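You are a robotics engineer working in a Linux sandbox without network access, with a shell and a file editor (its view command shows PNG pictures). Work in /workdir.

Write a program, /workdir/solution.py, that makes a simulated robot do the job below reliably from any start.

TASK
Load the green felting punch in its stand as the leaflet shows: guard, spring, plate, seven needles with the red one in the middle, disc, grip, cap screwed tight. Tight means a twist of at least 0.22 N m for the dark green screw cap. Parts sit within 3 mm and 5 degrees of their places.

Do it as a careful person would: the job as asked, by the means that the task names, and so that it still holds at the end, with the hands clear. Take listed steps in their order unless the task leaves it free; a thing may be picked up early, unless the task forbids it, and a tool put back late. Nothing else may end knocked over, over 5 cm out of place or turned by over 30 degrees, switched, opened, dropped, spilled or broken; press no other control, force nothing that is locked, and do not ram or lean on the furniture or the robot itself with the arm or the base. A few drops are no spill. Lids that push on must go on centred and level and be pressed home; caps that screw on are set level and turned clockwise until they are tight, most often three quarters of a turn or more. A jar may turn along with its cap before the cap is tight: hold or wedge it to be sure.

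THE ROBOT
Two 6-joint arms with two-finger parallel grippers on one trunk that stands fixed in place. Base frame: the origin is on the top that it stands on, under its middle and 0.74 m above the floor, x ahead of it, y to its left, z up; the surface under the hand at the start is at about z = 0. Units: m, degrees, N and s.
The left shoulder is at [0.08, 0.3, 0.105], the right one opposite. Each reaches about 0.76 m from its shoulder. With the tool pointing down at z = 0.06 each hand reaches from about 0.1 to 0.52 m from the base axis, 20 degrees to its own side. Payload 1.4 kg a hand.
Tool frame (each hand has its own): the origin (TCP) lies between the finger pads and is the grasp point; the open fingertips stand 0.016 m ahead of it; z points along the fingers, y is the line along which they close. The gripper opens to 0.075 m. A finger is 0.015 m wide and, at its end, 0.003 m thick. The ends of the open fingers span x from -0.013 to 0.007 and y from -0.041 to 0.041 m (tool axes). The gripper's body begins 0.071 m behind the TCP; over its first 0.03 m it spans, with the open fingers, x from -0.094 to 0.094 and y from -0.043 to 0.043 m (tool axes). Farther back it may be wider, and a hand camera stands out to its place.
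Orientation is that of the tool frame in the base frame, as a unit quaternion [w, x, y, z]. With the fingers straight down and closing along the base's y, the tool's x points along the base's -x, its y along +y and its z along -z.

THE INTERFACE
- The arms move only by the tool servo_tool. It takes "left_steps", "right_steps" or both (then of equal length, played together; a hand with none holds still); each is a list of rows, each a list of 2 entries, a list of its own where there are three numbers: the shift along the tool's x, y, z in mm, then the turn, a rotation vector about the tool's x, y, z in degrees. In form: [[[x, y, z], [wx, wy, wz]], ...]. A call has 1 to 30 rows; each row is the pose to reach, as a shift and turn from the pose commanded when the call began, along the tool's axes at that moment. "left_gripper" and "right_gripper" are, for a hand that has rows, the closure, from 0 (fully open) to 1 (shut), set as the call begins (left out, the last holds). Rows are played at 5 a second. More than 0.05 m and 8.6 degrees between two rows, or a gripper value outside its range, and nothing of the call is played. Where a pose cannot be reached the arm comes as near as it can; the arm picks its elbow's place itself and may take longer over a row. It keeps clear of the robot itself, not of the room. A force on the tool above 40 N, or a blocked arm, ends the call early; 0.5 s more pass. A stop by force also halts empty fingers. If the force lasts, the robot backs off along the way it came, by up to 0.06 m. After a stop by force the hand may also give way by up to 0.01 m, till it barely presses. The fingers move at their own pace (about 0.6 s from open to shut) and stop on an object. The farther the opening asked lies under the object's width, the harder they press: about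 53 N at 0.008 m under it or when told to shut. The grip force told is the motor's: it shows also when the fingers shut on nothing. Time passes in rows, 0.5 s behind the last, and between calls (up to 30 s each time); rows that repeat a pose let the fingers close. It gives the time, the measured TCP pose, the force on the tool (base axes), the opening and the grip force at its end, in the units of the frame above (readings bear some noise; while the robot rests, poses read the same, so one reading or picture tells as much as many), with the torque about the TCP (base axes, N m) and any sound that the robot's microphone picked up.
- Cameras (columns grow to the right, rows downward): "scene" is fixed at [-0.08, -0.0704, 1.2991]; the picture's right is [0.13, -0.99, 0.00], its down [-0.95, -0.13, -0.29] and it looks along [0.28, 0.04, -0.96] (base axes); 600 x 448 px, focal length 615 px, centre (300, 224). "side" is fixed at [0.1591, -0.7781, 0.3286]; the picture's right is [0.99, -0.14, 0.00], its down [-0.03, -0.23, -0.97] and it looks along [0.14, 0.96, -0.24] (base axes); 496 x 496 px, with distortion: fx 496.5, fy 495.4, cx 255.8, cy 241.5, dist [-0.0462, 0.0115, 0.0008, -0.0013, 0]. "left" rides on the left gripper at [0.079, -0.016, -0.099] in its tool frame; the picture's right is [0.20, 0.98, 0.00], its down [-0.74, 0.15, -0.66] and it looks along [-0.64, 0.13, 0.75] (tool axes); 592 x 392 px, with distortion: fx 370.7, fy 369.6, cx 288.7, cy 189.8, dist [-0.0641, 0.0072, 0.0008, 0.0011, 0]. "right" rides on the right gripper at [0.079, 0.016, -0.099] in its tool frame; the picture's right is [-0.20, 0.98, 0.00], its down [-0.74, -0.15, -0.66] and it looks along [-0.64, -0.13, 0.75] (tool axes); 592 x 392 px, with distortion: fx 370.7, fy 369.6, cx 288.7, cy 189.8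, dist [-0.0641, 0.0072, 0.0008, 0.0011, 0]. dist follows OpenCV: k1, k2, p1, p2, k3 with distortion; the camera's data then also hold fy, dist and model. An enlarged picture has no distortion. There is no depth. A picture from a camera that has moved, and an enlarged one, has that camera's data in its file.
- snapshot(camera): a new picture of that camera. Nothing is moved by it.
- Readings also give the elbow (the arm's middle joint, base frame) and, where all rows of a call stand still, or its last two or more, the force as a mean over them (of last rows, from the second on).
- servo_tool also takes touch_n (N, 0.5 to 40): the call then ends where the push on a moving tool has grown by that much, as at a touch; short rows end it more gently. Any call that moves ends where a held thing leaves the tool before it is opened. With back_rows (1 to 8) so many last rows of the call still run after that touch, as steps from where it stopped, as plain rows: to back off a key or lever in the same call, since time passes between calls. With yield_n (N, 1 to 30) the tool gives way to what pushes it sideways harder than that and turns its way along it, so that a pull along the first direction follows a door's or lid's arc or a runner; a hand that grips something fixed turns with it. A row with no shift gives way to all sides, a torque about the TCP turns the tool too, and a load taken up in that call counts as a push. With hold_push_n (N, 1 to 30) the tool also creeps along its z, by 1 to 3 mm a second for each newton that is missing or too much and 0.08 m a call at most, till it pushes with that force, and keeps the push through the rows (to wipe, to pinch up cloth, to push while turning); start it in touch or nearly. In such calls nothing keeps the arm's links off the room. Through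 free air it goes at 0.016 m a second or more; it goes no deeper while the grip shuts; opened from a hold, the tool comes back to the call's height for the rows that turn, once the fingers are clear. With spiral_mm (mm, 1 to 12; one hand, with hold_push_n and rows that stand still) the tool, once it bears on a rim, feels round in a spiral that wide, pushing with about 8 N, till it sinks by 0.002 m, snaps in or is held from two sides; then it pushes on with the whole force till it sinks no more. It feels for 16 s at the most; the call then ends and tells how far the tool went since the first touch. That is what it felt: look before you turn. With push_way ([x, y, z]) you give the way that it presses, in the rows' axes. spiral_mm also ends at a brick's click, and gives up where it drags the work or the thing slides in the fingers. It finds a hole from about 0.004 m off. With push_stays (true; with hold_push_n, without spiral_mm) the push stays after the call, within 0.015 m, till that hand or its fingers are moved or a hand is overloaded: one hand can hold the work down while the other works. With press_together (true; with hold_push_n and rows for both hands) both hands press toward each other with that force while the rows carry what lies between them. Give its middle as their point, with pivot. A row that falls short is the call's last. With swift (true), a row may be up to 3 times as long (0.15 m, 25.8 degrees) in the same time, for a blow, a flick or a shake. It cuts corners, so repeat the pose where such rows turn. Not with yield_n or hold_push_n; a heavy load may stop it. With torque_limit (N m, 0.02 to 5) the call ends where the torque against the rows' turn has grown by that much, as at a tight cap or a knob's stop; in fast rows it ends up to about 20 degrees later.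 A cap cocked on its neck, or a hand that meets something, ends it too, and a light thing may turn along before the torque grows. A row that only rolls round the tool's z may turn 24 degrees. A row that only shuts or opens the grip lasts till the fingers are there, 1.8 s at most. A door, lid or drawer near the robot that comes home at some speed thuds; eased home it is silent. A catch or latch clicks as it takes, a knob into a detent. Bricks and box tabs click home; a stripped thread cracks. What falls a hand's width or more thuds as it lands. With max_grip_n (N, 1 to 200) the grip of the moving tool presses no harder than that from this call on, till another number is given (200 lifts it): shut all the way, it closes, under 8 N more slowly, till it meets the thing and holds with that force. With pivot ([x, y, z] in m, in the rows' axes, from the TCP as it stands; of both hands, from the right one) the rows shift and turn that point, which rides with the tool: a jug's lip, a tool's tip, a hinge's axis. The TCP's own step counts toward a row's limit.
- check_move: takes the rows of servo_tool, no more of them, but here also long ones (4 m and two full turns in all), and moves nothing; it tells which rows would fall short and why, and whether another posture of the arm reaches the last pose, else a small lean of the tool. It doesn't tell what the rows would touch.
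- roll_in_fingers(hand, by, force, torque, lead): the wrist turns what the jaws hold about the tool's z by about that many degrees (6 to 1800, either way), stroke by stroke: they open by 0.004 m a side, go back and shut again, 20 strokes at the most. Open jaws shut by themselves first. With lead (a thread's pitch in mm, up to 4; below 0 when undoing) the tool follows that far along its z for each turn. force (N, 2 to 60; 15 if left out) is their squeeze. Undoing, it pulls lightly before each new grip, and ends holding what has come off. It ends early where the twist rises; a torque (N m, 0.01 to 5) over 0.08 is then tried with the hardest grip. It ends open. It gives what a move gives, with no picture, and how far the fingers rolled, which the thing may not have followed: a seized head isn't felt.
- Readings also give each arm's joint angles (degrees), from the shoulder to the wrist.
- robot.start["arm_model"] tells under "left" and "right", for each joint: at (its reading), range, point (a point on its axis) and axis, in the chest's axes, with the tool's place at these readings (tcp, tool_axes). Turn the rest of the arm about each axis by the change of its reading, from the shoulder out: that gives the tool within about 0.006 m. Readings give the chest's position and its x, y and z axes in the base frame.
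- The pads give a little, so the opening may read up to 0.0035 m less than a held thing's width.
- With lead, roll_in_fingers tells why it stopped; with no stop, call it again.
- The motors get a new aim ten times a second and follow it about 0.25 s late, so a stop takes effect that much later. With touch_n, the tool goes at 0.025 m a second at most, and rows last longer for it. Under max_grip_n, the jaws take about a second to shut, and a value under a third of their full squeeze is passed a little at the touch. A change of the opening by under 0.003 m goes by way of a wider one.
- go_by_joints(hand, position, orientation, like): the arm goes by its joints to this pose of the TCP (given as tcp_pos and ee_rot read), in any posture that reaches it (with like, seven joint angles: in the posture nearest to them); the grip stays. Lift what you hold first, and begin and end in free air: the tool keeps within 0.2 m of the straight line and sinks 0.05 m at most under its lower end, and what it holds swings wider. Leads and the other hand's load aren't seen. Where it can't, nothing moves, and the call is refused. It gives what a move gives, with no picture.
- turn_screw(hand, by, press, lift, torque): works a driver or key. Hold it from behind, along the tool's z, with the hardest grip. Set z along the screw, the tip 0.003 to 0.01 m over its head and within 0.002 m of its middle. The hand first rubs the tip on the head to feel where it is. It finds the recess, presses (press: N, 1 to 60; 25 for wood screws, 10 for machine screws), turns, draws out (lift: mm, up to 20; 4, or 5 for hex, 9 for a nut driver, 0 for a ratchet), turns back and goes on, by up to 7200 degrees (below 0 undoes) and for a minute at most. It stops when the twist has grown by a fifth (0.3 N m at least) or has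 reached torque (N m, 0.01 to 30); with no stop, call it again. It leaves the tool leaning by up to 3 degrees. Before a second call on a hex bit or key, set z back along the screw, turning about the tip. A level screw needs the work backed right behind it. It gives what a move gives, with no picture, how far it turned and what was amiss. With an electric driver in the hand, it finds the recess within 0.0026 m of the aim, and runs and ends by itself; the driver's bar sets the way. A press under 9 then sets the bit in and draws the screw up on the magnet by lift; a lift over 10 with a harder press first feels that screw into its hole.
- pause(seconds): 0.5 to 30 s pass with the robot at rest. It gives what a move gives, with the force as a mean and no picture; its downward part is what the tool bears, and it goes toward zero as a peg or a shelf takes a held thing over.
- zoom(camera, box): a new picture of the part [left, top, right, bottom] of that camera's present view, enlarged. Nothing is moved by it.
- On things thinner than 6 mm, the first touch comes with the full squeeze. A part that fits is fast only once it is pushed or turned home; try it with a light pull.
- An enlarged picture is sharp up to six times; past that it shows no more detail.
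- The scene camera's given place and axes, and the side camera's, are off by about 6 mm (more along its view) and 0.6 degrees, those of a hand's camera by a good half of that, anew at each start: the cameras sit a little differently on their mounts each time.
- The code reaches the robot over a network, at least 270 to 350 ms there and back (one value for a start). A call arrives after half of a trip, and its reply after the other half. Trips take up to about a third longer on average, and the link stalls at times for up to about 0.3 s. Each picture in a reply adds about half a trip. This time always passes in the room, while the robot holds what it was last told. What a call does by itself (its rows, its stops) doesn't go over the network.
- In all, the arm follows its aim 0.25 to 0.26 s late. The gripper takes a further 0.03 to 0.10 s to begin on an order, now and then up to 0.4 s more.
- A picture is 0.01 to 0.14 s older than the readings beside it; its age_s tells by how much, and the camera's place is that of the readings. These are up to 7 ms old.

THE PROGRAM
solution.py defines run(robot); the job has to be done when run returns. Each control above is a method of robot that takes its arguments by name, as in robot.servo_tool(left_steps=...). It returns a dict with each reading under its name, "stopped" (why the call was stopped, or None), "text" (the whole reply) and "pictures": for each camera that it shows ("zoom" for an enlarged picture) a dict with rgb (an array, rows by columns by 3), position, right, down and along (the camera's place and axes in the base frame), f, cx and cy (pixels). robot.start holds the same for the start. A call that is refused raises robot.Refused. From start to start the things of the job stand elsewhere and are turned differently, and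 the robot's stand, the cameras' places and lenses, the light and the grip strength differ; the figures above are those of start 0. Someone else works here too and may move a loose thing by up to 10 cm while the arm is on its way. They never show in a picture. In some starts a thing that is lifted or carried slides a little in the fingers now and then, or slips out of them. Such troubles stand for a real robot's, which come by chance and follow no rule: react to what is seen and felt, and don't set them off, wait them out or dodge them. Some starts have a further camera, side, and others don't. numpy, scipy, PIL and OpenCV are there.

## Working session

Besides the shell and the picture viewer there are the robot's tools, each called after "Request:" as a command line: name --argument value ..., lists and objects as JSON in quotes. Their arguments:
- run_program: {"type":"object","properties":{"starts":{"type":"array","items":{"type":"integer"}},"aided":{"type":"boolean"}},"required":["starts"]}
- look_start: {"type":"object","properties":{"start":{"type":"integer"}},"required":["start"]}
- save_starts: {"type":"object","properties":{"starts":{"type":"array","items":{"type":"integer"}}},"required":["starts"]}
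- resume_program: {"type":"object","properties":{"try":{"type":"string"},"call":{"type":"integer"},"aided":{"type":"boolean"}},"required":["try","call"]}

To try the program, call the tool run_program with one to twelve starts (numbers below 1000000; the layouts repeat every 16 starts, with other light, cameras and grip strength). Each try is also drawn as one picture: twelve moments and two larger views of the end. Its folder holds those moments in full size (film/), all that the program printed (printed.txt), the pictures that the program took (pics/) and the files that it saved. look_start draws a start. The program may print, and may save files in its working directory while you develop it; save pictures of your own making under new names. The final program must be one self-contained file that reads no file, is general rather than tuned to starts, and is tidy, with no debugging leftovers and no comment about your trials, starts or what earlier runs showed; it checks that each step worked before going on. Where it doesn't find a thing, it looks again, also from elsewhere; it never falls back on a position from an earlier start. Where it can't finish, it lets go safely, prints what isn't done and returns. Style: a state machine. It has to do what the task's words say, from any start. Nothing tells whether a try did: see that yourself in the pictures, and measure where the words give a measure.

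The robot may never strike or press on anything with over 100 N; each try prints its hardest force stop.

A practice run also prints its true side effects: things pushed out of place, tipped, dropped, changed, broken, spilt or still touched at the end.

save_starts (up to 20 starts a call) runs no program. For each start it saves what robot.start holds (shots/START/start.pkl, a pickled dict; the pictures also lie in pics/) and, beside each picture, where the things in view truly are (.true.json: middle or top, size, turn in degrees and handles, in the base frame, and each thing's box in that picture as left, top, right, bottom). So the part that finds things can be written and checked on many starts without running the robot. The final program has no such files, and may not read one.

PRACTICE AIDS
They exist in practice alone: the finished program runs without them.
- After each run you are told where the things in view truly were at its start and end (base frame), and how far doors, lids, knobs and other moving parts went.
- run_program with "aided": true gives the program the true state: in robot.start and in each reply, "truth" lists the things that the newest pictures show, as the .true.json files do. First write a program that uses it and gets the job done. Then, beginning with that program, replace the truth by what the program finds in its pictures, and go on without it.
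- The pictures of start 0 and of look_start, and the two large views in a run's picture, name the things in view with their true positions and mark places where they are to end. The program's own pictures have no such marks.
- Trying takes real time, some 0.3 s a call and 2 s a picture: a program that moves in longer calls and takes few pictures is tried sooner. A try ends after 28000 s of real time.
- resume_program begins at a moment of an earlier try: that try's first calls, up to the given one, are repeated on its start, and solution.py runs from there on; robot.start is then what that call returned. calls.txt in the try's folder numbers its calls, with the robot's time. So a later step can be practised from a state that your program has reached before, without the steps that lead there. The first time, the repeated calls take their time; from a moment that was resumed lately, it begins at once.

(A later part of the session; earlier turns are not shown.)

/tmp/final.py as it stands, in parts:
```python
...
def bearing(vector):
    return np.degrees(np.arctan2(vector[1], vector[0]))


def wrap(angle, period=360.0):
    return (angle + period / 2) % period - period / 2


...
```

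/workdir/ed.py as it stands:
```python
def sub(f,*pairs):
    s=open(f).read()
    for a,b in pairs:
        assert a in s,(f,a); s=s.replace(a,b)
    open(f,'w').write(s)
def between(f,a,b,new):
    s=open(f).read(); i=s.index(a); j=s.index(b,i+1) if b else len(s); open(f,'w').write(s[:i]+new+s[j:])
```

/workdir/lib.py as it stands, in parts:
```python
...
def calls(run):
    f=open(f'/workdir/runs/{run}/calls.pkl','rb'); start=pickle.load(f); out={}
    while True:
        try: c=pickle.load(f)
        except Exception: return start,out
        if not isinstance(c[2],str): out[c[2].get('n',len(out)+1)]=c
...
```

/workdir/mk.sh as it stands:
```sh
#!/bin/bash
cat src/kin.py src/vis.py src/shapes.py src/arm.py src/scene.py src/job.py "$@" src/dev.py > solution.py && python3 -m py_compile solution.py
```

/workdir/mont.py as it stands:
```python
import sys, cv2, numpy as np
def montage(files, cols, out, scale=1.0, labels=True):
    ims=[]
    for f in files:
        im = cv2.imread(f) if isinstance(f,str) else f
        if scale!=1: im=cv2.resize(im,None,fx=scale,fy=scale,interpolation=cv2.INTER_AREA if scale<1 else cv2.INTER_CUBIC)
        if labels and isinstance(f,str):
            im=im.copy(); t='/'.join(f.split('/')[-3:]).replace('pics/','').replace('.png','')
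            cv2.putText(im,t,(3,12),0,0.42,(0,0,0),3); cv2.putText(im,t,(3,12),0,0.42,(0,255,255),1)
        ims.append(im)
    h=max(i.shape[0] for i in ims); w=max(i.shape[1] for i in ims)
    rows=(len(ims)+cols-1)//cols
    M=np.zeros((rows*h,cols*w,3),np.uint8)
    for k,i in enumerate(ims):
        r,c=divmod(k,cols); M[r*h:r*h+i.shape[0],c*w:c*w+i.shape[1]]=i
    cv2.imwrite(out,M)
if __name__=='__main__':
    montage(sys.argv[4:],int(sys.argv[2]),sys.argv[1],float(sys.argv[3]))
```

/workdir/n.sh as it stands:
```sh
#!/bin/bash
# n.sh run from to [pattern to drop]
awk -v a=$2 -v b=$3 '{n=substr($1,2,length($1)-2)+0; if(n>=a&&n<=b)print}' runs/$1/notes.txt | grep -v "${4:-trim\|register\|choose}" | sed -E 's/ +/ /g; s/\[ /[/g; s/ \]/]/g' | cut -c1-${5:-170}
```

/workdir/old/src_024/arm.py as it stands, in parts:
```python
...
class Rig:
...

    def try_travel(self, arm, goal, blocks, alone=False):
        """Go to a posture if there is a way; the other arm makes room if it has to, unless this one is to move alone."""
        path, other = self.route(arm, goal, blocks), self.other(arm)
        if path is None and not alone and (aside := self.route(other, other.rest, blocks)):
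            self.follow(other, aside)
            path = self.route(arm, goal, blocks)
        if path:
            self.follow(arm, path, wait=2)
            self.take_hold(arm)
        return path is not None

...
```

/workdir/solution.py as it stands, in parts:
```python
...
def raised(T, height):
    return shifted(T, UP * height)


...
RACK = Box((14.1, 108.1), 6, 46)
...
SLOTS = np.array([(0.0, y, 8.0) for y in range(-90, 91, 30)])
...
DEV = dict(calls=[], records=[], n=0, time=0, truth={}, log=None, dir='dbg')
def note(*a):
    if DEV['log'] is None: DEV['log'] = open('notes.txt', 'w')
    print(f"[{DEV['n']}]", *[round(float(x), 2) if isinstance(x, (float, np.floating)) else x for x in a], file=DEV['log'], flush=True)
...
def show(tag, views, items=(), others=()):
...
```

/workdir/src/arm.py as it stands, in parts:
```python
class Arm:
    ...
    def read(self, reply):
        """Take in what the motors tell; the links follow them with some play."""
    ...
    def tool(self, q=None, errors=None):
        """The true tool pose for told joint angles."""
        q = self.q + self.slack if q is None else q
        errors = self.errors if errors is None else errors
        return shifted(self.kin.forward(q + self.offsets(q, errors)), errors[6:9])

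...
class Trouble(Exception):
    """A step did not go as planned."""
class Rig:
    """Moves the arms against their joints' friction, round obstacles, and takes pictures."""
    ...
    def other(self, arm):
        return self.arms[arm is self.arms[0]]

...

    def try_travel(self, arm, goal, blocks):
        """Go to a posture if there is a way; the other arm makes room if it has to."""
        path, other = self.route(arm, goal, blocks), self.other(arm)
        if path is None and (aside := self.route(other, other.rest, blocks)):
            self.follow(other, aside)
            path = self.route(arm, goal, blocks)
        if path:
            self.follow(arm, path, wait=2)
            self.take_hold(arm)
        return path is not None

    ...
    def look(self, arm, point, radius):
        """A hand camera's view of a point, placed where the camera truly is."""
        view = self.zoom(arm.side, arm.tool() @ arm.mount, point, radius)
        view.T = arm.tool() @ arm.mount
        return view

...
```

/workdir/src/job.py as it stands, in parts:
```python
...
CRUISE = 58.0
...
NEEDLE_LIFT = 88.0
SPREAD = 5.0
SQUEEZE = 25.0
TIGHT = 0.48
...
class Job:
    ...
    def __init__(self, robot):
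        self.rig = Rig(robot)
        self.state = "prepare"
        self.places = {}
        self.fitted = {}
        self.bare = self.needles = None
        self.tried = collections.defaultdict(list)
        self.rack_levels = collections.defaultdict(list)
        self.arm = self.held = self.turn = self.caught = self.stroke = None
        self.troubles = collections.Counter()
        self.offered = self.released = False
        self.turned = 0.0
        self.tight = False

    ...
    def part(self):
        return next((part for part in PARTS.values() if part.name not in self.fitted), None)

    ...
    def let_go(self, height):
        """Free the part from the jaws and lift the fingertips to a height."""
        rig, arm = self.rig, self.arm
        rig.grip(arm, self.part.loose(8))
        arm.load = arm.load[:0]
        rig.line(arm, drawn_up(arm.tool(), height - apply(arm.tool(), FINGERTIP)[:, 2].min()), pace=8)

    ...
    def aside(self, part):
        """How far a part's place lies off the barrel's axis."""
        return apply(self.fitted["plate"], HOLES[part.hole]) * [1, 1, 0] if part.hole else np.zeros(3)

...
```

```bash
cd /workdir && ./n.sh 027_start102 400 440 'trim\|slot\|found\|standing' 170 | head -12; ./n.sh 027_start95 500 520 'trim' 170; python3 mont.py v/m.jpg 2 1 runs/027_start95/dbg/0341_rack* runs/027_start95/dbg/0347* runs/027_start95/dbg/0402_rack* runs/027_start95/dbg/0408* runs/027_start102/dbg/0247_rack* runs/027_start102/dbg/0253*; ls old old/src_024; cat exp/unjam.py exp/alljam.py | head -90
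```

```text
[400] at grasp [-0.27 -0.23 0.52] [0.07 0.18 -0.11]
[401] gripped 0.7
[403] rack left [0.02 -4.87 -4.16] 0.2 0.0 0.53
[403] after lift [-1.43 -2.16 -0.46] 2.3 0.7 [0.9 0.4 -4.7]
[403] STATE draw_out red needle t 535.4
[404] STATE carry red needle t 540.2
[404] place room 15.0
[413] STATE insert red needle t 553.0
[415] register right [-0.65 0.07 -0.06] 0.79
[415] measure red needle foot [-0.57 2.25 122.67] tilt [0.2 -0.07] change [-1.18 1.44 0.5] [0.56 0.87] 0.7 TRUE [0. 0.] t1 z[0.123, 0.202]
[417] register left [-1.51 1.48 0.16] 0.74
[418] register right [-0.13 -0.04 0.11] 0.78
[500] at grasp [0.1 -0.15 0.94] [0.02 0.09 -1.14]
[501] gripped 3.9
[503] rack left [9.49 3.64 -19.63] 4.75 0.0 0.32
[506] TROUBLE draw the needle 4 sticks in the rack
[506] STATE recover needle 4 t 728.2
[507] STATE clear needle 4 t 729.5
[510] real 1045.95 cpu 79.26
old:
solution_024.py
solution_025.py
solution_027.py
src0
src_024
src_c2
src_c3
src_c4

old/src_024:
arm.py
dev.py
job.py
kin.py
scene.py
shapes.py
vis.py

def _rk():
    tr=DEV['last'].get('truth') or []; r=[t for t in tr if 'rack' in t['name']]
    return np.r_[np.array(r[0]['centre'])*1000,r[0]['yaw'],r[0]['tilt']] if r else np.zeros(5)
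def _nd():
    tr=[t for t in DEV['last'].get('truth') or [] if 'topped' in t['name']]
    t=min(tr,key=lambda t:t['centre'][1]); return t['yaw'],t['tilt'],t['foot_top_z']
def _draw(self):
    rig=self.rig; arm=self.arm=rig.arms[0]; other=rig.arms[1]; part=self.part
    r=rig.robot.pause(seconds=.5)
    for a in rig.arms: a.read(r); rig.take_hold(a)
    for w in (5,4,3.5,3,2.5,2.2,2,1.8,1.6,1.5,1.4,1.3):
        rig.grip(other,10); rig.grip(other,w); note('air',w,other.opening,DEV['last']['right_grasp_force'])
    for w in (3,1.8,0):
        rig.grip(other,10); t=DEV['time']; rig.grip(other,w,4); note('air slow',w,other.opening,DEV['last']['right_grasp_force'],DEV['time']-t)
    hole=np.r_[SLOTS[0][:2],46]; rig.look(arm,apply(self.places['rack'],hole),55)
    base=self.places['rack']; r00=np.array([335.,130,23,-92,0])
    def grab(tag):
        d=_rk()-r00; self.places['rack']=upright(base[:3,3]+d[:3]*[1,1,0],bearing(base[:2,0])+d[3])
        way=(-40,20,0); rig.grip(arm,14); rig.line(arm,drawn_up(grasp_pose(apply(self.places['rack'],SLOTS[0]+UP*79),12,*way),32))
        view,rack=self.standing_rack(arm,hole,55,self.needles)
        T,_=find_needle([view], rack @ upright(SLOTS[0]), 40, 75, span=3, swing=5)
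        note('BEFORE',tag,apply(inv(rack)@T,[0,0,38])-hole,_rk(),_nd())
        self.take(part, upright(apply(T, [0, 0, 45]) - UP * 45), way, 0.01); return rack
    def trial(tag,wait=0,twist=0):
        T0=arm.tool(); r0=_rk(); rig.line(arm,raised(T0,12),pace=4); note(tag,'lift',_rk()-r0,_nd(),arm.force)
        if wait: rig.robot.pause(seconds=wait); note(tag,'waited',_rk()-r0,_nd())
        if twist:
            T=arm.tool(); c=(T@self.held)[:3,3]
            rig.follow(arm,[arm.solve(raised(moved(T,np.r_[0,0,0,0,0,np.radians(twist*np.sin(a))],c),5)) for a in np.linspace(0,6*np.pi,29)],free=False); note(tag,'twisted',_rk()-r0,_nd())
        rig.line(arm,T0,pace=4,free=False); self.let_go(107)
    grab('A'); trial('A',wait=25)
    grab('C'); trial('C',twist=12)
    rack=grab('B'); T0=arm.tool(); d=rack[:3,:3]@unit([-1,-1,0]); rig.follow(arm,[arm.solve(shifted(T0,d*12))],free=False); note('B moved',_rk(),_nd(),arm.force); trial('B')
    rack=grab('D'); T0=arm.tool(); rig.line(arm,raised(T0,-25),pace=4,free=False); note('D pressed',_rk(),_nd(),arm.force)
    rig.follow(arm,[arm.solve(shifted(T0,d*k-UP*25)) for k in range(2,17,2)],free=False); note('D moved',_rk(),_nd(),arm.force,(arm.tool()-T0)[:3,3]); rig.grip(arm,0); trial('D')
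    grab('end'); trial('end')
Job.draw=_draw; Job.recover=lambda s:None

def _do(self):
    self.rig.line(self.arm, raised(self.arm.tool(), -TRIAL_LIFT)); return 'hold_rack'
Job.draw_out=_do
```

View /workdir/v/m.jpg

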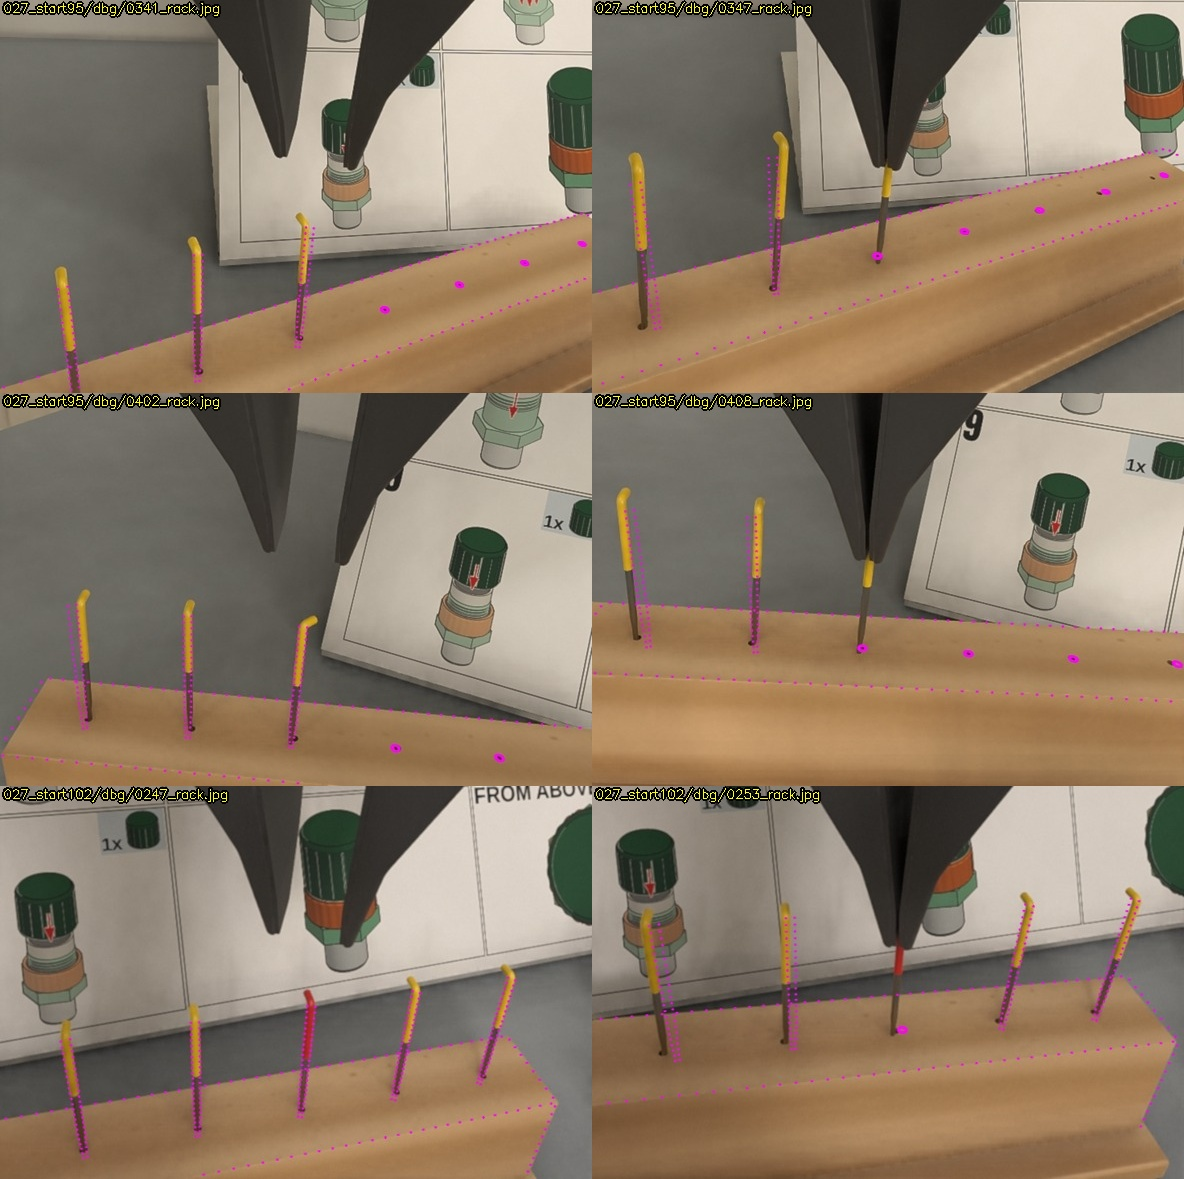

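```bash
cd /workdir && ls runs | tr '\n' ' '; grep -l "BEFORE\|hold_rack" runs/*/notes.txt; for f in $(grep -l "BEFORE" runs/*/notes.txt); do echo $f; grep -v 'trim\|air\|rack left\|at grasp' $f | sed 's/  */ /g' | cut -c1-170; done; grep -l hold_rack old/*/*.py old/*.py
```

```text
002_start0 003_start0 004_start0 004_start5 005_start5 006_start0 006_start12 006_start14 006_start8 008_start0 008_start1 008_start10 008_start2 008_start3 008_start4 008_start5 008_start6 008_start8 008_start9 009_start0 009_start3 009_start4 009_start5 010_start0 010_start7 011_start7 011_start8 012_start0 012_start3 013_start11 013_start12 013_start13 013_start14 013_start15 013_start19 014_start32 014_start33 014_start34 014_start35 014_start36 014_start37 014_start38 014_start39 014_start40 014_start41 014_start42 014_start43 015_start32 015_start33 015_start34 015_start35 016_start42 017_start44 017_start45 017_start46 017_start47 017_start48 017_start49 017_start50 017_start52 017_start56 017_start57 017_start58 017_start59 018_start35 018_start38 018_start39 018_start44 018_start45 018_start46 018_start47 018_start48 018_start49 018_start50 018_start56 018_start57 019_start35 019_start38 019_start39 019_start44 019_start45 019_start46 019_start48 019_start49 020_start35 021_start32 021_start33 021_start34 021_start35 021_start37 021_start38 021_start39 021_start40 021_start43 021_start44 021_start45 021_start50 022_start33 022_start37 022_start40 022_start44 023_start32 023_start33 023_start34 023_start35 023_start37 023_start38 023_start40 023_start44 023_start45 023_start50 024_start52 024_start58 024_start60 024_start61 024_start62 024_start63 024_start64 024_start65 024_start66 024_start67 024_start70 024_start71 025_start72 025_start73 025_start74 025_start75 025_start76 025_start77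 025_start78 025_start79 025_start81 025_start84 025_start85 025_start86 026_start86 027_start102 027_start118 027_start86 027_start87 027_start88 027_start89 027_start90 027_start91 027_start92 027_start93 027_start94 027_start95 runs/020_start35/notes.txt
runs/020_start35/notes.txt
[77] STATE draw red needle t 0
[114] BEFORE A [0.05 0.11 2. ] [339. 132. 23. -99. 0.] (-41.0, 0, [0.008, 0.087])
[117] gripped 0.9
[119] A lift [ 1. -1. 5. -3. 2.] (-41.0, 2, [0.015, 0.094]) [-0.3 1.5 -6.3]
[120] A waited [ 8. -5. 7. -7. 2.] (-42.0, 2, [0.019, 0.098])
[126] BEFORE C [-0. -0. 2.25] [ 347. 130. 23. -105. 0.] (-39.0, 0, [0.008, 0.087])
[131] gripped 0.9
[133] C lift [ 0. -1. 5. -3. 2.] (-39.0, 2, [0.016, 0.095]) [-0.1 1.6 -6.3]
[135] C twisted [-1. -2. 4. -5. 3.] (-40.0, 2, [0.016, 0.095])
[141] BEFORE B [-0. 0. -2.5] [ 349. 127. 23. -108. 0.] (-37.0, 0, [0.009, 0.088])
[144] gripped 0.9
[146] B moved [ 344. 122. 23. -109. 0.] (-39.0, 1, [0.009, 0.088]) [ 5.3 -3.7 1.2]
[147] B lift [-2. 0. 8. -2. 1.] (-40.0, 0, [0.017, 0.096]) [-1. 1.3 -5.2]
[153] BEFORE D [0. 0. 2.5] [ 343. 122. 23. -111. 0.] (-39.0, 0, [0.009, 0.088])
[157] gripped 0.9
[159] D pressed [ 343. 122. 23. -111. 0.] (-39.0, 0, [0.009, 0.088]) [-2. 2.5 16.8]
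[160] D moved [ 344. 121. 23. -111. 0.] (-39.0, 0, [0.008, 0.087]) [ 4.8 1.2 11.5] [-1.63 -2.92 -1.55]
[162] D lift [-2. 1. 8. -1. 1.] (-40.0, 1, [0.016, 0.095]) [-0.9 1.1 -5.7]
[168] BEFORE end [-0. 0. 2.75] [ 341. 122. 23. -113. 0.] (-38.0, 0, [0.008, 0.087])
[171] gripped 0.9
[173] end lift [-2. -1. 7. -1. 2.] (-42.0, 2, [0.017, 0.096]) [-1.3 2. -6.8]
[176] real 300.17 cpu 2.12
old/src_024/job.py
old/solution_024.py
```

```bash
cd /workdir && awk '/def draw\(/,/def aside/' old/src_024/job.py; cat exp/draws5.py; for r in 017_start4 018_ 019_ 021_ 022_ 023_; do for f in runs/$r*/notes.txt; do echo $f $(grep -c 'gripped' $f) $(grep -ci 'jam\|stick' $f); done; done | head -60
```

```text
    def draw(self):
        """Take a needle in the rack, draw it a little way out, and see that the rack stays down."""
        part, rack = self.part, self.places["rack"]
        slots = [k for k, red in self.needles.items() if red == (part.hole == 0)]
        if not slots:
            raise Trouble(f"the rack does not hold the {part.name}")
        self.slot = slot = SLOTS[slots[0]]
        hole = np.r_[slot[:2], RACK.high]
        way = self.approach(part, apply(rack, slot + UP * NEEDLE.high), NEEDLE_LIFT, self.blocks("rack"), bearing(rack[:2, 0]))
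        arm = self.arm
        view, rack = self.standing_rack(arm, hole, 55, self.needles)
        T, (support,) = find_needle([view], rack @ upright(slot), 40, 75, span=3, swing=5)
        note("needle", slots[0], apply(inv(rack) @ T, [0, 0, 70]) - slot, tilt_of(T), support); show("see needle", [view], [(NEEDLE, T)], [(RACK, rack)])  #dev
        if support < 0.3:
            raise Trouble(f"the {part.name} is not in its slot")
        del self.needles[slots[0]]
        self.take(part, upright(apply(T, [0, 0, 45]) - UP * 45), way, TRIAL_LIFT)
        with contextlib.suppress(Trouble):
            view, after = self.rack_view(arm, hole, 55, self.needles)
            was, now = apply(rack, hole), apply(after, hole)
            note("after lift", now - was, np.linalg.norm(np.cross(now - was, unit(was - view.eye))), arm.opening, arm.force)  #dev
            if np.linalg.norm(np.cross(now - was, unit(was - view.eye))) < 3:
                return "draw_out"
        self.rig.line(arm, drawn_up(arm.tool(), (T - arm.tool() @ self.held)[2, 3]), pace=3, free=False)
        return "hold_rack"

    def draw_out(self):
        """Lift a needle that slides freely in its slot clear of the rack."""
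        self.rig.line(self.arm, raised(self.arm.tool(), NEEDLE_LIFT - TRIAL_LIFT), pace=6)
        return "carry"

    def plan_press(self):
        """Where on the rack, and in which ways, the other hand can hold it down beside the held needle; best first."""
        rig, arm, rack, options = self.rig, self.arm, self.places["rack"], []
        other = rig.other(arm)
        bulk = np.vstack([rig.bulk(arm, arm.solve(raised(arm.tool(), lift))) for lift in np.linspace(0, NEEDLE_LIFT, 3)])
        blocks = [*self.blocks("rack"), *(Block(rack @ upright(SLOTS[k]), (0, 0), 2, NEEDLE.high) for k in self.needles)]
        for along, swerve, lean in itertools.product(np.linspace(-102, 102, 15), range(-60, 61, 10), range(0, 46, 9)):
            point, ends = np.array([0, along, RACK.high]), RACK_FOOT.half[1] * np.array([-1, 1])
            lever = max((self.slot[1] - ends) / (along - ends))
            way = bearing(apply(rack, point)[:2] - other.kin.base) + swerve, lean
            postures = [other.solve(grasp_pose(apply(rack, point), -height, *way)) for height in (12, 60)]
            if lever < 4 and (room := min(rig.room(other, q, blocks, 0, bulk) for q in postures)) > 4:
                options.append((lever - min(room, 12) / 6 + abs(lean - 20) / 40, point, way))
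        note("press plan", len(options), min(options, key=lambda option: option[0], default=None))  #dev
        return [option[1:] for option in sorted(options, key=lambda option: option[0])]

    def hold_rack(self):
        """Draw a needle that sticks in its slot while the other hand's fingertips hold the rack down."""
        rig, arm, other = self.rig, self.arm, self.rig.other(self.arm)
        try:
            rig.grip(other, 0)
            for point, way in self.plan_press()[:12:3]:
                hover = other.solve(grasp_pose(apply(self.places["rack"], point), -60, *way))
                if rig.try_travel(other, hover, self.blocks(), alone=True):
                    break
            else:
                raise Trouble("no hand can hold the rack down")
            press = grasp_pose(apply(self.standing_rack(other, point, 70, self.needles)[1], point), 0, *way)
            rig.trim(other, raised(press, 55), FINGERTIP[0], within=1.5)
            rig.line(other, raised(press, -PRESS_DEPTH), pace=4, free=False)
            note("pressed", (other.tool() - press)[:3, 3], other.force)  #dev
        except Trouble:
            self.let_go(CRUISE + RACK.high)
            raise
        clear = raised(arm.tool(), NEEDLE_LIFT)
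        stopped = rig.line(arm, clear, pace=3, free=False)
        note("pulled", (arm.tool() - clear)[:3, 3], arm.force, (other.tool() - press)[:3, 3], other.force)  #dev
        stuck = stopped or (clear - arm.tool())[2, 3] > 12
        if stuck:
            rig.line(arm, raised(clear, -NEEDLE_LIFT), pace=4, free=False)
            self.let_go(CRUISE + RACK.high)
        rig.line(other, raised(press, 60), pace=6, free=False)
        if stuck:
            raise Trouble(f"the {self.part.name} sticks in the rack")
        return "carry"

    def aside(self, part):

import os
STARTS=[32,33,34,35,37,38,40,44,45,50]
_S=int(os.getcwd().split('start')[-1]); PINCH=[0,1.5][_S%2]
def _rk():
    tr=DEV['last'].get('truth') or []; r=[t for t in tr if 'rack' in t['name']]
    return np.r_[np.array(r[0]['centre'])*1000,r[0]['yaw'],r[0]['tilt']] if r else np.zeros(5)
def _nd(p):
    tr=[t for t in DEV['last'].get('truth') or [] if 'topped' in t['name']]
    t=min(tr,key=lambda t:np.linalg.norm(np.array(t['centre'][:2])*1000-p[:2])); return t['yaw'],t['tilt'],int(t['foot_top_z'][0]*1000)
def _choose(self):
    if not self.fitted: self.fitted.update(guard=np.eye(4),spring=np.eye(4),plate=upright(UP*80))
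    if self.part.shape is not NEEDLE or self.needles=={}: return None
    return "read_rack" if self.needles is None else "draw"
def _draw(self):
    part, rack = self.part, self.places["rack"]; rig=self.rig
    slot=list(self.needles)[0]; top = apply(rack, SLOTS[slot] + UP * NEEDLE.high); hole=np.r_[SLOTS[slot][:2],46]
    del self.needles[slot]; self.fitted[part.name]=np.eye(4)
    way = self.approach(part, top, NEEDLE_LIFT, self.blocks("rack"), bearing(rack[:2, 0])); arm = self.arm
    view, rack = self.standing_rack(arm, hole, 55, range(7))
    T, (support,) = find_needle([view], rack @ upright(SLOTS[slot]), 40, 75, span=3, swing=5); r0=_rk(); top=apply(T,UP*79); log=[]
    p=r0[:3]+apply(upright([0,0,0],r0[3]+90),SLOTS[slot])
    name,bite,fwd,force,wide=[('base',12,0,25,12),('bite7',7,0,25,12),('slow',12,0,4,12),('deep',12,3.5,25,12),('bite20',20,0,25,12),('nolimit',12,0,200,12),('slow7deep',7,2,4,12)][(slot+STARTS.index(_S))%7]
    f=np.r_[np.cos(np.radians(way[0])),np.sin(np.radians(way[0])),0]
    over=drawn_up(grasp_pose(top+f*fwd,bite,*way),bite+5); rig.line(arm,over,pace=6); rig.trim(arm,over,FINGERTIP[0],within=1.5); rig.line(arm,grasp_pose(top+f*fwd,bite,*way),pace=4,free=False)
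    def goal(roll):
        d=_rk()-r0; now=apply(upright(rack[:3,3]+d[:3]*[1,1,0],bearing(rack[:2,0])+d[3]),apply(inv(rack),top))
        return moved(grasp_pose(now+f*fwd,bite,*way),np.r_[0,0,0,f*np.radians(roll)],now-UP*bite/2)
    for k in range(12):
        if k%6==0: rig.trim(arm,goal([-1.8,1.8][k//6]),FINGERTIP[0],within=.8,turned=(1,1,9),tries=5); log.append(round(float(np.degrees(arm.tool()[2,1])),1))
        rig.grip(arm,0,force=force); record('cycle',nd=_nd(p),rk=_rk(),w=arm.opening,F=DEV['last'][arm.side+'_grasp_force'],name=name)
        rig.grip(arm,wide)
    rig.trim(arm,goal(0),FINGERTIP[0],within=.8,turned=(1,1,9),tries=5); show('open',[rig.look(arm,top-UP*38,25)]); rig.grip(arm,0,force=force)
    r1=_rk(); T0=arm.tool(); rig.line(arm,shifted(T0,UP*10),pace=4); r2=_rk(); n2=_nd(p); jam=r2[2]-r1[2]>1.5
    note('DRAW',name,slot,'JAM' if jam else 'free',r1-r0,n2,arm.opening,log)
    rig.grip(arm,14); rig.line(arm,drawn_up(arm.tool(),30))
    self.places['rack']=upright(self.places['rack'][:3,3]+(_rk()-r0)[:3]*[1,1,0],bearing(self.places['rack'][:2,0])+(_rk()-r0)[3])
    return 'choose'
Job.choose=_choose; Job.draw=_draw; Job.recover=lambda s:None
runs/017_start44/notes.txt 8 0
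runs/017_start45/notes.txt 13 0
runs/017_start46/notes.txt 2 0
runs/017_start47/notes.txt 6 0
runs/017_start48/notes.txt 8 0
runs/017_start49/notes.txt 5 0
runs/018_start35/notes.txt 7 0
runs/018_start38/notes.txt 6 0
runs/018_start39/notes.txt 7 0
runs/018_start44/notes.txt 7 0
runs/018_start45/notes.txt 7 0
runs/018_start46/notes.txt 7 0
runs/018_start47/notes.txt 1 0
runs/018_start48/notes.txt 7 0
runs/018_start49/notes.txt 7 0
runs/018_start50/notes.txt 2 0
runs/018_start56/notes.txt 7 0
runs/018_start57/notes.txt 7 0
runs/019_start35/notes.txt 10 4
runs/019_start38/notes.txt 7 0
runs/019_start39/notes.txt 7 0
runs/019_start44/notes.txt 7 0
runs/019_start45/notes.txt 7 0
runs/019_start46/notes.txt 7 0
runs/019_start48/notes.txt 7 0
runs/019_start49/notes.txt 7 0
runs/021_start32/notes.txt 0 0
runs/021_start33/notes.txt 0 0
runs/021_start34/notes.txt 0 0
runs/021_start35/notes.txt 0 0
runs/021_start37/notes.txt 0 1
runs/021_start38/notes.txt 0 0
runs/021_start39/notes.txt 0 0
runs/021_start40/notes.txt 0 0
runs/021_start43/notes.txt 0 1
runs/021_start44/notes.txt 0 1
runs/021_start45/notes.txt 0 1
runs/021_start50/notes.txt 0 1
runs/022_start33/notes.txt 0 5
runs/022_start37/notes.txt 0 6
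runs/022_start40/notes.txt 0 6
runs/022_start44/notes.txt 0 6
runs/023_start32/notes.txt 0 0
runs/023_start33/notes.txt 0 0
runs/023_start34/notes.txt 0 0
runs/023_start35/notes.txt 0 1
runs/023_start37/notes.txt 0 0
runs/023_start38/notes.txt 0 1
runs/023_start40/notes.txt 0 2
runs/023_start44/notes.txt 0 2
runs/023_start45/notes.txt 0 3
runs/023_start50/notes.txt 0 0
```

```bash
cd /workdir && grep -h -B3 -A12 'STATE hold_rack' runs/019_start35/notes.txt | grep -v trim | sed 's/  */ /g' | cut -c1-150 | head -40; grep -h "pulled\|pressed" runs/0*/notes.txt | sed 's/  */ /g' | head -20;  grep -h DRAW runs/022*/notes.txt | sed 's/  */ /g' | cut -c1-170 | head -30;  grep -h DRAW runs/023*/notes.txt | awk '{print $3,$5}' | sort | uniq -c; sed -n '/def _draw/,$p' exp/draws4.py
```

```text
[159] D pressed [ 343. 122. 23. -111. 0.] (-39.0, 0, [0.009, 0.088]) [-2. 2.5 16.8]
[89] DRAW tipfwd 0 free [0. 0. 0. 0. 1.] [-1. 1. 0. -1. -1.] (-20.0, 3, 16) 0.8 (-20, 20, 0) -30.51
[96] DRAW tipleft 0 JAM [ 5. -1. 0. -2. 0.] [ 6. 0. 7. -6. 1.] (-21.0, 3, 15) 1.2 (-20, 20, 0) -30.51
[112] DRAW left 1 free [0. 0. 0. 0. 0.] [ 0. 0. 0. -1. 0.] (-22.0, 2, 17) 0.8 (-20, 20, 0) -4.41
[119] DRAW tipright 1 free [0. 0. 0. 1. 0.] [-1. 0. 2. -1. 1.] (-19.0, 3, 15) 0.8 (-20, 20, 0) -4.41
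[126] DRAW tipleft 1 free [0. 0. 0. 0. 0.] [-61. -11. 0. 58. 1.] (-20.0, 3, 14) 0.8 (-20, 20, 0) -4.41
[132] DRAW fwd 1 free [0. 0. 0. 0. 0.] [0. 0. 0. 0. 0.] (-20.0, 0, 17) 0.8 (-20, 20, 0) -4.41
[138] DRAW tipfwd 1 free [-4. 3. 0. 0. 0.] [0. 0. 0. 0. 0.] (-20.0, 2, 17) 0.8 (-20, 20, 0) -4.41
[145] DRAW tipback 1 free [ 1. -2. 0. 0. 0.] [ 41. 15. 0. -43. 0.] (-22.0, 3, 17) 1.2 (-20, 20, 0) -4.41
[151] DRAW back 1 free [ 0. 0. 0. -1. 1.] [-1. 0. 0. 0. -1.] (-21.0, 3, 16) 0.8 (-20, 20, 0) -4.41
[158] DRAW right 1 free [0. 0. 0. 0. 0.] [0. 0. 0. 0. 0.] (-21.0, 2, 17) 0.8 (-20, 20, 0) -4.41
[173] DRAW tipleft 2 free [-1. 0. 0. 0. 0.] [-6. 1. 0. 3. 0.] (-21.0, 2, 13) 0.8 (-20, 20, 0) -16.77
[180] DRAW back 2 free [0. 0. 0. 0. 0.] [0. 0. 0. 0. 0.] (-20.0, 1, 18) 0.8 (-20, 20, 0) -16.77
[186] DRAW tipfwd 2 free [0. 0. 0. 0. 0.] [-1. 0. 0. 0. 0.] (-20.0, 2, 18) 0.8 (-20, 20, 0) -16.77
[192] DRAW left 2 free [0. 0. 0. 0. 0.] [0. 0. 0. 0. 0.] (-20.0, 2, 17) 0.8 (-20, 20, 0) -16.77
[199] DRAW tipright 2 free [0. 2. 0. 1. 0.] [-3. 0. 1. -2. 1.] (-20.0, 4, 14) 0.8 (-20, 20, 0) -16.77
[206] DRAW right 2 free [0. 0. 0. 0. 0.] [0. 0. 0. 0. 0.] (-23.0, 2, 17) 0.8 (-20, 20, 0) -16.77
[213] DRAW fwd 2 free [1. 0. 0. 0. 0.] [0. 0. 0. 0. 0.] (-25.0, 1, 18) 0.8 (-20, 20, 0) -16.77
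[219] DRAW tipback 2 free [1. 0. 1. 0. 2.] [0. 0. 0. 0. 0.] (-24.0, 5, 17) 0.8 (-20, 20, 0) -16.77
[236] DRAW back 3 free [-2. 0. 0. 0. 0.] [0. 0. 0. 0. 0.] (-10.0, 1, 19) 0.8 (-10, 20, 0) -8.41
[242] DRAW tipright 3 free [0. 1. 0. 0. 0.] [-4. 0. 1. -2. 0.] (-11.0, 3, 16) 0.8 (-10, 20, 0) -8.41
[250] DRAW tipleft 3 JAM [ 1. -1. 1. -1. 1.] [-3. 1. 2. 2. 0.] (-12.0, 4, 16) 0.8 (-10, 20, 0) -8.41
[266] DRAW right 4 free [0. 0. 0. 0. 0.] [0. 0. 0. 0. 0.] (-10.0, 1, 18) 0.8 (-10, 20, 0) -7.97
[273] DRAW tipright 4 free [0. 1. 0. 0. 0.] [-6. 1. 1. -3. 1.] (-11.0, 4, 15) 0.8 (-10, 20, 0) -7.97
[280] DRAW left 4 free [0. 0. 0. 0. 0.] [0. 0. 0. 0. 0.] (-14.0, 2, 17) 0.8 (-10, 20, 0) -7.97
[287] DRAW back 4 free [-1. 1. 0. 1. 0.] [0. 0. 0. 0. 0.] (-14.0, 0, 17) 1.2 (-10, 20, 0) -7.97
[294] DRAW tipleft 4 JAM [ 0. -1. 0. 0. 0.] [-2. 2. 6. 1. 3.] (-19.0, 3, 15) 1.2 (-10, 20, 0) -7.97
[310] DRAW tipright 5 JAM [0. 1. 1. 1. 1.] [-40. 13. 6. -37. 1.] (1.0, 3, 15) 0.8 (0, 20, 0) 2.59
[326] DRAW tipleft 6 free [-2. -2. 0. 0. 0.] [-1. 1. 1. 0. 1.] (-41.0, 3, 17) 0.8 (-40, 20, 0) 36.41
[333] DRAW back 6 free [-2. 1. 0. 1. 0.] [0. 0. 0. 0. 0.] (-38.0, 2, 19) 0.8 (-40, 20, 0) 36.41
[340] DRAW fwd 6 free [ 2. 0. 0. -1. 0.] [0. 0. 0. 0. 0.] (-37.0, 1, 19) 1.2 (-40, 20, 0) 36.41
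      1 base JAM
      9 base free
      3 bite20 JAM
      6 bite20 free
      9 bite7 free
      2 deep JAM
      7 deep free
      1 nolimit JAM
      8 nolimit free
      1 slow JAM
      8 slow free
      1 slow7deep JAM
      8 slow7deep free
def _draw(self):
    part, rack = self.part, self.places["rack"]; rig=self.rig
    slot=list(self.needles)[0]; top = apply(rack, SLOTS[slot] + UP * NEEDLE.high); hole=np.r_[SLOTS[slot][:2],46]
    del self.needles[slot]; self.fitted[part.name]=np.eye(4)
    way = self.approach(part, top, NEEDLE_LIFT, self.blocks("rack"), bearing(rack[:2, 0])); arm = self.arm
    view, rack = self.standing_rack(arm, hole, 55, range(7))
    T, (support,) = find_needle([view], rack @ upright(SLOTS[slot]), 40, 75, span=3, swing=5); r0=_rk(); top=apply(T,UP*79); log=[]
    p=r0[:3]+apply(upright([0,0,0],r0[3]+90),SLOTS[slot])
    over=drawn_up(grasp_pose(top,12,*way),17); rig.line(arm,over,pace=6); rig.trim(arm,over,FINGERTIP[0],within=1.5); rig.line(arm,grasp_pose(top,12,*way),pace=4,free=False)
    for kind in np.random.default_rng(_S*10+slot).permutation(8):
        d=_rk()-r0; now=apply(upright(rack[:3,3]+d[:3]*[1,1,0],bearing(rack[:2,0])+d[3]),apply(inv(rack),top))
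        rig.trim(arm,grasp_pose(now,12,*way),FINGERTIP[0],within=1.0,turned=(2.5,2.5,9),tries=3)
        rig.grip(arm,0,force=SQUEEZE); T0=arm.tool(); f=np.r_[np.cos(np.radians(way[0])),np.sin(np.radians(way[0])),0]; l=np.cross(UP,f); z=np.zeros(3); a=np.radians(5); ra=_rk()
        name,step=[('fwd',np.r_[f*7,z]),('back',np.r_[-f*7,z]),('left',np.r_[l*7,z]),('right',np.r_[-l*7,z]),('tipfwd',np.r_[z,-l*a]),('tipback',np.r_[z,l*a]),('tipleft',np.r_[z,f*a]),('tipright',np.r_[z,-f*a])][kind]
        rig.line(arm,moved(T0,step,now-UP*6),pace=3,free=False); r1=_rk(); v=rig.look(arm,now-UP*38,25); show('pushed',[v])
        rig.line(arm,shifted(arm.tool(),UP*11),pace=4,free=False); r2=_rk(); n2=_nd(p); jam=r2[2]-ra[2]>2.5
        note('DRAW',name,slot,'JAM' if jam else 'free',r1-ra,r2-r1,n2,arm.opening,way,wrap(way[0]-bearing(rack[:2,0]),180))
        if jam: show('lifted',[rig.look(arm,now-UP*38,25)])
        rig.line(arm,T0,pace=4,free=False); rig.grip(arm,14)
        if jam: break
    rig.line(arm,drawn_up(arm.tool(),32))
    self.places['rack']=upright(self.places['rack'][:3,3]+(_rk()-r0)[:3]*[1,1,0],bearing(self.places['rack'][:2,0])+(_rk()-r0)[3])
    return 'choose'
Job.choose=_choose; Job.draw=_draw; Job.recover=lambda s:None
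```

```bash
cd /workdir && cat > an_jam.py <<'E'
from lib import *
import re
R=[]
for d in sorted(glob.glob('runs/0*')):
    run=d[5:]
    if run[:3] not in ('008','009','010','011','012','013','014','015','017','018','019','024','025','027') or not os.path.exists(d+'/calls.pkl'): continue
    try: s,C=calls(run)
    except Exception: continue
    ns=sorted(C); last=None; seen=[]
    for n in ns:
        name,k,r=C[n]
        if name=='zoom' and r.get('truth') and any('rack' in t['name'] for t in r['truth']): last=r['truth']
        for side in ('left','right'):
            if name=='servo_tool' and k.get(side+'_gripper')==1 and r[side+'_gripper_width']<.005 and last and .05<r[side+'_tcp_pos'][2]<.11:
                w,x,y,z=r[side+'_ee_rot']; A=Rotation.from_quat([x,y,z,w]).as_matrix(); h=bearing(A[:2,1])-90
                r0=[t for t in last if 'rack' in t['name']][0]
                nx=[t for m in ns if n<m<n+40 and C[m][0]=='zoom' for t in C[m][2].get('truth',[]) if 'rack' in t['name']]
                if not nx: continue
                dz=np.array(nx[0]['centre'])*1000-np.array(r0['centre'])*1000
                R.append((run,n,wrap(h-r0['yaw']-90,180),dz,wrap(nx[0]['yaw']-r0['yaw']),nx[0].get('tilt',0),r[side+'_gripper_width']*1000))
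pickle.dump(R,open('JAM.pkl','wb'))
for r in R:
    if np.linalg.norm(r[3])>3.1 or abs(r[4])>2 or r[5]>1: print(*[np.round(x,1) if not isinstance(x,str) else x for x in r])
o=np.array([r[2] for r in R]); print(len(o),np.histogram(abs(o),range(0,91,10))[0])
E
python3 an_jam.py
```

```text
014_start34 459 -30.1 [ -22. -184.   68.] 58.0 41 1.1
017_start44 351 -21.3 [-7.  4. 16.] 2.0 2 1.0
017_start50 218 30.7 [-21. -13.  14.] 10.0 3 1.2
018_start38 175 -5.9 [-4.  7.  8.] 2.0 4 0.9
027_start102 251 -24.9 [-3.  2. 13.] -3.0 1 0.9
027_start102 286 10.7 [-1.  0. 11.] -4.0 1 0.7
027_start102 370 8.2 [-4.  0. 12.] -5.0 3 0.9
027_start95 345 -38.0 [-6.  7.  7.] 2.0 3 0.8
027_start95 406 -8.6 [-5.  7.  9.] 6.0 3 0.8
027_start95 438 -40.1 [-4.  7.  7.] 0.0 3 0.8
027_start95 469 -8.7 [-5.  9.  8.] 4.0 3 0.6
027_start95 501 55.6 [-4.  5. 11.] 4.0 3 3.9
446 [ 44  67 105 223   6   1   0   0   0]
```

```bash
cd /workdir && grep -h air runs/020_start35/notes.txt | tr '\n' ';'; echo; sed -n '/def _draw/,$p' exp/draws3.py; for f in runs/021*/notes.txt; do echo $f; grep -h DRAW $f | sed 's/  */ /g' | cut -c1-150 | grep JAM; done;  grep -h DRAW runs/023*/notes.txt | grep JAM | sed 's/  */ /g'
```

```text
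[82] air 5 5.8 0.0;[84] air 4 3.5 0.0;[86] air 3.5 4.3 0.1;[88] air 3 2.6 0.2;[90] air 2.5 2.9 0.0;[92] air 2.2 1.7 0.1;[94] air 2 2.9 0.0;[96] air 1.8 1.7 0.0;[98] air 1.6 0.6 0.1;[100] air 1.5 0.6 0.1;[102] air 1.4 0.0 38.9;[104] air 1.3 0.0 41.1;[106] air slow 3 2.0 0.0 1.7;[108] air slow 1.8 2.0 0.0 1.6;[110] air slow 0 0.0 30.7 1.7;
def _draw(self):
    part, rack = self.part, self.places["rack"]; rig=self.rig
    slot=list(self.needles)[0]; top = apply(rack, SLOTS[slot] + UP * NEEDLE.high); hole=np.r_[SLOTS[slot][:2],46]
    del self.needles[slot]; self.fitted[part.name]=np.eye(4)
    way = self.approach(part, top, NEEDLE_LIFT, self.blocks("rack"), bearing(rack[:2, 0])); arm = self.arm
    view, rack = self.standing_rack(arm, hole, 55, range(7))
    T, (support,) = find_needle([view], rack @ upright(SLOTS[slot]), 40, 75, span=3, swing=5); r0=_rk(); top=apply(T,UP*79); log=[]
    p=r0[:3]+apply(upright([0,0,0],r0[3]+90),SLOTS[slot])
    over=drawn_up(grasp_pose(top,12,*way),17); rig.line(arm,over,pace=6); rig.trim(arm,over,FINGERTIP[0],within=1.5); rig.line(arm,grasp_pose(top,12,*way),pace=4,free=False)
    for k in range(14):
        rig.line(arm,grasp_pose(top+(_rk()-r0)[:3]*[1,1,0]*(k>0),12,way[0]+14*(-1)**k,way[1]),free=False)
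        rig.grip(arm,PINCH,force=SQUEEZE); F=DEV['last'][arm.side+'_grasp_force']; log.append((round(arm.opening,1),round(F)))
        record('cycle',nd=_nd(p),rk=_rk(),w=arm.opening,F=F)
        if k>=9 and F>1.5: break
        rig.grip(arm,14)
    r1=_rk(); T0=arm.tool(); rig.line(arm,shifted(T0,UP*12),pace=4); v=rig.look(arm,top-UP*30,40); r2=_rk(); n2=_nd(p); jam=r2[2]-r1[2]>1.5; show('lifted',[v])
    rig.grip(arm,0,force=SQUEEZE); n3=_nd(p)
    note('DRAW',PINCH,slot,'JAM' if jam else 'free',r1-r0,n2,n3,log)
    rig.line(arm,T0,pace=4,free=False); rig.grip(arm,14); rig.line(arm,drawn_up(arm.tool(),32))
    self.places['rack']=upright(self.places['rack'][:3,3]+(_rk()-r0)[:3]*[1,1,0],bearing(self.places['rack'][:2,0])+(_rk()-r0)[3])
    return 'choose'
Job.choose=_choose; Job.draw=_draw; Job.recover=lambda s:None
runs/021_start32/notes.txt
runs/021_start33/notes.txt
runs/021_start34/notes.txt
runs/021_start35/notes.txt
runs/021_start37/notes.txt
[120] DRAW 1.5 0 JAM [-4. 2. 0. -1. 0.] (-61.0, 2, 17) (-61.0, 2, 17) [(2.0, 1), (3.9, 0), (3.9, 22), (3.5, 51), (3.5, 51), (3.5, 51), (3.5, 51), (3.5
runs/021_start38/notes.txt
runs/021_start39/notes.txt
runs/021_start40/notes.txt
runs/021_start43/notes.txt
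[130] DRAW 1.5 0 JAM [ 7. -13. 0. 2. 0.] (14.0, 3, 16) (13.0, 3, 15) [(1.3, 4), (1.0, 30), (1.7, 14), (5.6, 0), (2.6, 0), (2.6, 0), (2.3, 0), (6.6, 0)
runs/021_start44/notes.txt
[160] DRAW 0 1 JAM [6. 9. 0. 1. 0.] (-45.0, 1, 14) (-45.0, 1, 14) [(1.0, 45), (0.8, 49), (1.0, 52), (1.0, 51), (1.0, 49), (1.0, 50), (1.0, 48), (1.0, 
runs/021_start45/notes.txt
[125] DRAW 1.5 0 JAM [-1. -6. 0. -1. 0.] (-44.0, 3, 16) (-44.0, 3, 16) [(5.0, 0), (1.1, 60), (1.9, 1), (5.3, 0), (1.9, 1), (3.8, 0), (2.1, 0), (4.2, 0
runs/021_start50/notes.txt
[338] DRAW 0 5 JAM [0. 1. 0. 0. 0.] (-34.0, 2, 15) (-34.0, 2, 15) [(0.9, 52), (0.9, 50), (0.9, 54), (0.9, 52), (0.9, 50), (0.9, 53), (0.9, 46), (0.9, 
[160] DRAW bite20 1 JAM [ 22. -7. 0. -11. 0.] (-31.0, 4, 12) 0.9 [-1.5, 1.9]
[364] DRAW bite20 6 JAM [3. 6. 1. 1. 0.] (-1.0, 2, 16) 0.6 [-2.0, 1.3]
[118] DRAW slow7deep 0 JAM [ 0. -3. 0. -1. 0.] (-44.0, 5, 12) 1.5 [-2.3, 1.5]
[376] DRAW nolimit 6 JAM [1. 2. 0. 0. 0.] (-8.0, 2, 14) 1.0 [-1.8, 1.5]
[121] DRAW base 0 JAM [0. 0. 0. 0. 0.] (-31.0, 1, 14) 1.0 [-1.7, 2.0]
[243] DRAW deep 3 JAM [-1. 1. 0. -1. 0.] (153.0, 0, 13) 0.8 [-1.8, 1.4]
[165] DRAW slow 1 JAM [14. -5. 0. -9. 0.] (-29.0, 6, 15) 0.8 [-1.3, 1.7]
[208] DRAW deep 2 JAM [0. 0. 0. 0. 0.] (-39.0, 1, 16) 0.6 [-1.9, 2.0]
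[252] DRAW bite20 3 JAM [ 6. -1. 0. -3. 0.] (-38.0, 5, 14) 1.5 [-2.0, 1.4]
```

```bash
cd /workdir && grep -n "PRESS_DEPTH =" old/src_024/job.py; awk '/def try_travel/,/def travel/' old/src_024/arm.py; python3 - <<'E'
import ed
old=open('old/src_024/job.py').read(); i=old.index('    def plan_press'); j=old.index('    def aside')
ed.sub('src/job.py',('    def aside(self',old[i:j]+'    def aside(self'),
('''        self.let_go(CRUISE + RACK.high)
        raise Trouble(f"the {part.name} sticks in the rack")
''','''        return "hold_rack"
'''),('        slot = SLOTS[slots[0]]\n','        self.slot = slot = SLOTS[slots[0]]\n'),
('self.caught = self.stroke = None','self.slot = self.caught = self.stroke = None'),
('SPREAD = 5.0\n','PRESS_DEPTH = 20.0\nSPREAD = 5.0\n'))
ed.sub('src/arm.py',('def try_travel(self, arm, goal, blocks):','def try_travel(self, arm, goal, blocks, alone=False):'),
('the other arm makes room if it has to."""','the other arm makes room if it has to, unless it is to stay."""'),
('if path is None and (aside','if path is None and not alone and (aside'))
E
cat > exp/r95.py <<'E'

RESUME=('027_start95',396)
def STOP(job): return job.state in('check','survey')
_line=Rig.line
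def _l(self,arm,goal,pace=12.,**o):
    if pace==3 and (goal-arm.tool())[2,3]>60:
        T0=arm.tool()
        for h in (4,8,12,16,22,30,40):
            _line(self,arm,raised(T0,h),pace,**o); oth=self.other(arm)
            note(' pull',h,(arm.tool()-T0)[:3,3],arm.force,oth.force,[(t['centre'],t['tilt']) for t in DEV['last'].get('truth',[]) if 'rack' in t['name']])
        show('pull',[self.look(arm,T0[:3,3],70),self.look(oth,oth.tool()[:3,3],70)])
    return _line(self,arm,goal,pace,**o)
Rig.line=_l
E
./mk.sh && cat exp/r95.py >> solution.py
```

```text
51:PRESS_DEPTH = 16.0
    def try_travel(self, arm, goal, blocks, alone=False):
        """Go to a posture if there is a way; the other arm makes room if it has to, unless this one is to move alone."""
        path, other = self.route(arm, goal, blocks), self.other(arm)
        if path is None and not alone and (aside := self.route(other, other.rest, blocks)):
            self.follow(other, aside)
            path = self.route(arm, goal, blocks)
        if path:
            self.follow(arm, path, wait=2)
            self.take_hold(arm)
        return path is not None

    def travel(self, arm, goal, blocks):
```

Request:
resume_program --try "027_start95" --call 396 --aided true

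```text
start 95: the program ran to its end; ended at 601 s after 21 calls; force stops 0; side effects: none; picture: runs/028_start95/film.png
truly, at the start (base frame, m): clear guard tube middle [0.232, 0.155, 0.018], turned 91.0 degrees; guard spring middle [0.241, 0.059, 0.012], turned -105.0 degrees; white needle plate middle [0.301, 0.255, 0.013], turned 123.0 degrees; red topped needle middle [0.373, 0.06, 0.047], turned 17.0 degrees; yellow topped needle middle [0.381, 0.031, 0.047], turned 17.0 degrees; yellow topped needle middle [0.39, 0.002, 0.047], turned 17.0 degrees; yellow topped needle middle [0.338, 0.175, 0.047], turned 17.0 degrees; yellow topped needle middle [0.347, 0.146, 0.047], turned 17.0 degrees; yellow topped needle middle [0.355, 0.117, 0.047], turned 17.0 degrees; yellow topped needle middle [0.364, 0.089, 0.047], turned 17.0 degrees; black pressure disc middle [0.141, -0.16, 0.007], turned 1.0 degrees; orange grip ring middle [0.376, -0.166, 0.01], turned 60.0 degrees; dark green screw cap middle [0.162, -0.067, 0.022], turned 57.0 degrees; folded teal t-shirt middle [0.293, -0.424, 0.03], turned -89.0 degrees; folded teal t-shirt middle [0.299, -0.419, 0.01], turned -91.0 degrees; mended teal t-shirt middle [0.549, -0.417, 0.033], its own corners (two of the hem, then the upper outer ends) [[0.451, -0.443, 0.002], [0.542, -0.455, 0.002], [0.622, -0.484, 0.003], [0.508, -0.348, 0.003]], the middle of its top edge [0.651, -0.383, 0.009], 22% lying open
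truly, at the end (base frame, m): clear guard tube middle [0.265, -0.079, 0.038], turned 68.0 degrees; guard spring middle [0.265, -0.08, 0.067], turned -116.0 degrees; white needle plate middle [0.264, -0.079, 0.093], turned 90.0 degrees; red topped needle middle [0.265, -0.082, 0.063], turned -71.0 degrees; yellow topped needle middle [0.265, -0.068, 0.062], turned 48.0 degrees; yellow topped needle middle [0.273, -0.073, 0.062], turned 43.0 degrees; yellow topped needle middle [0.316, 0.179, 0.047], turned 32.0 degrees; yellow topped needle middle [0.33, 0.153, 0.047], turned 30.0 degrees; yellow topped needle middle [0.342, 0.126, 0.048], turned 6.0 degrees; yellow topped needle middle [0.257, -0.077, 0.063], turned -60.0 degrees; black pressure disc middle [0.141, -0.16, 0.007], turned 1.0 degrees; orange grip ring middle [0.376, -0.166, 0.01], turned 60.0 degrees; dark green screw cap middle [0.162, -0.067, 0.022], turned 57.0 degrees; beech needle rack middle [0.357, 0.099, 0.023], turned -62.0 degrees; green punch barrel middle [0.265, -0.08, 0.07], turned -90.0 degrees; punch leaflet middle [0.54, -0.068, 0.133], turned -88.0 degrees
Not done: needle 4, needle 5, needle 6, disc, grip, cap, tightening the cap
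```

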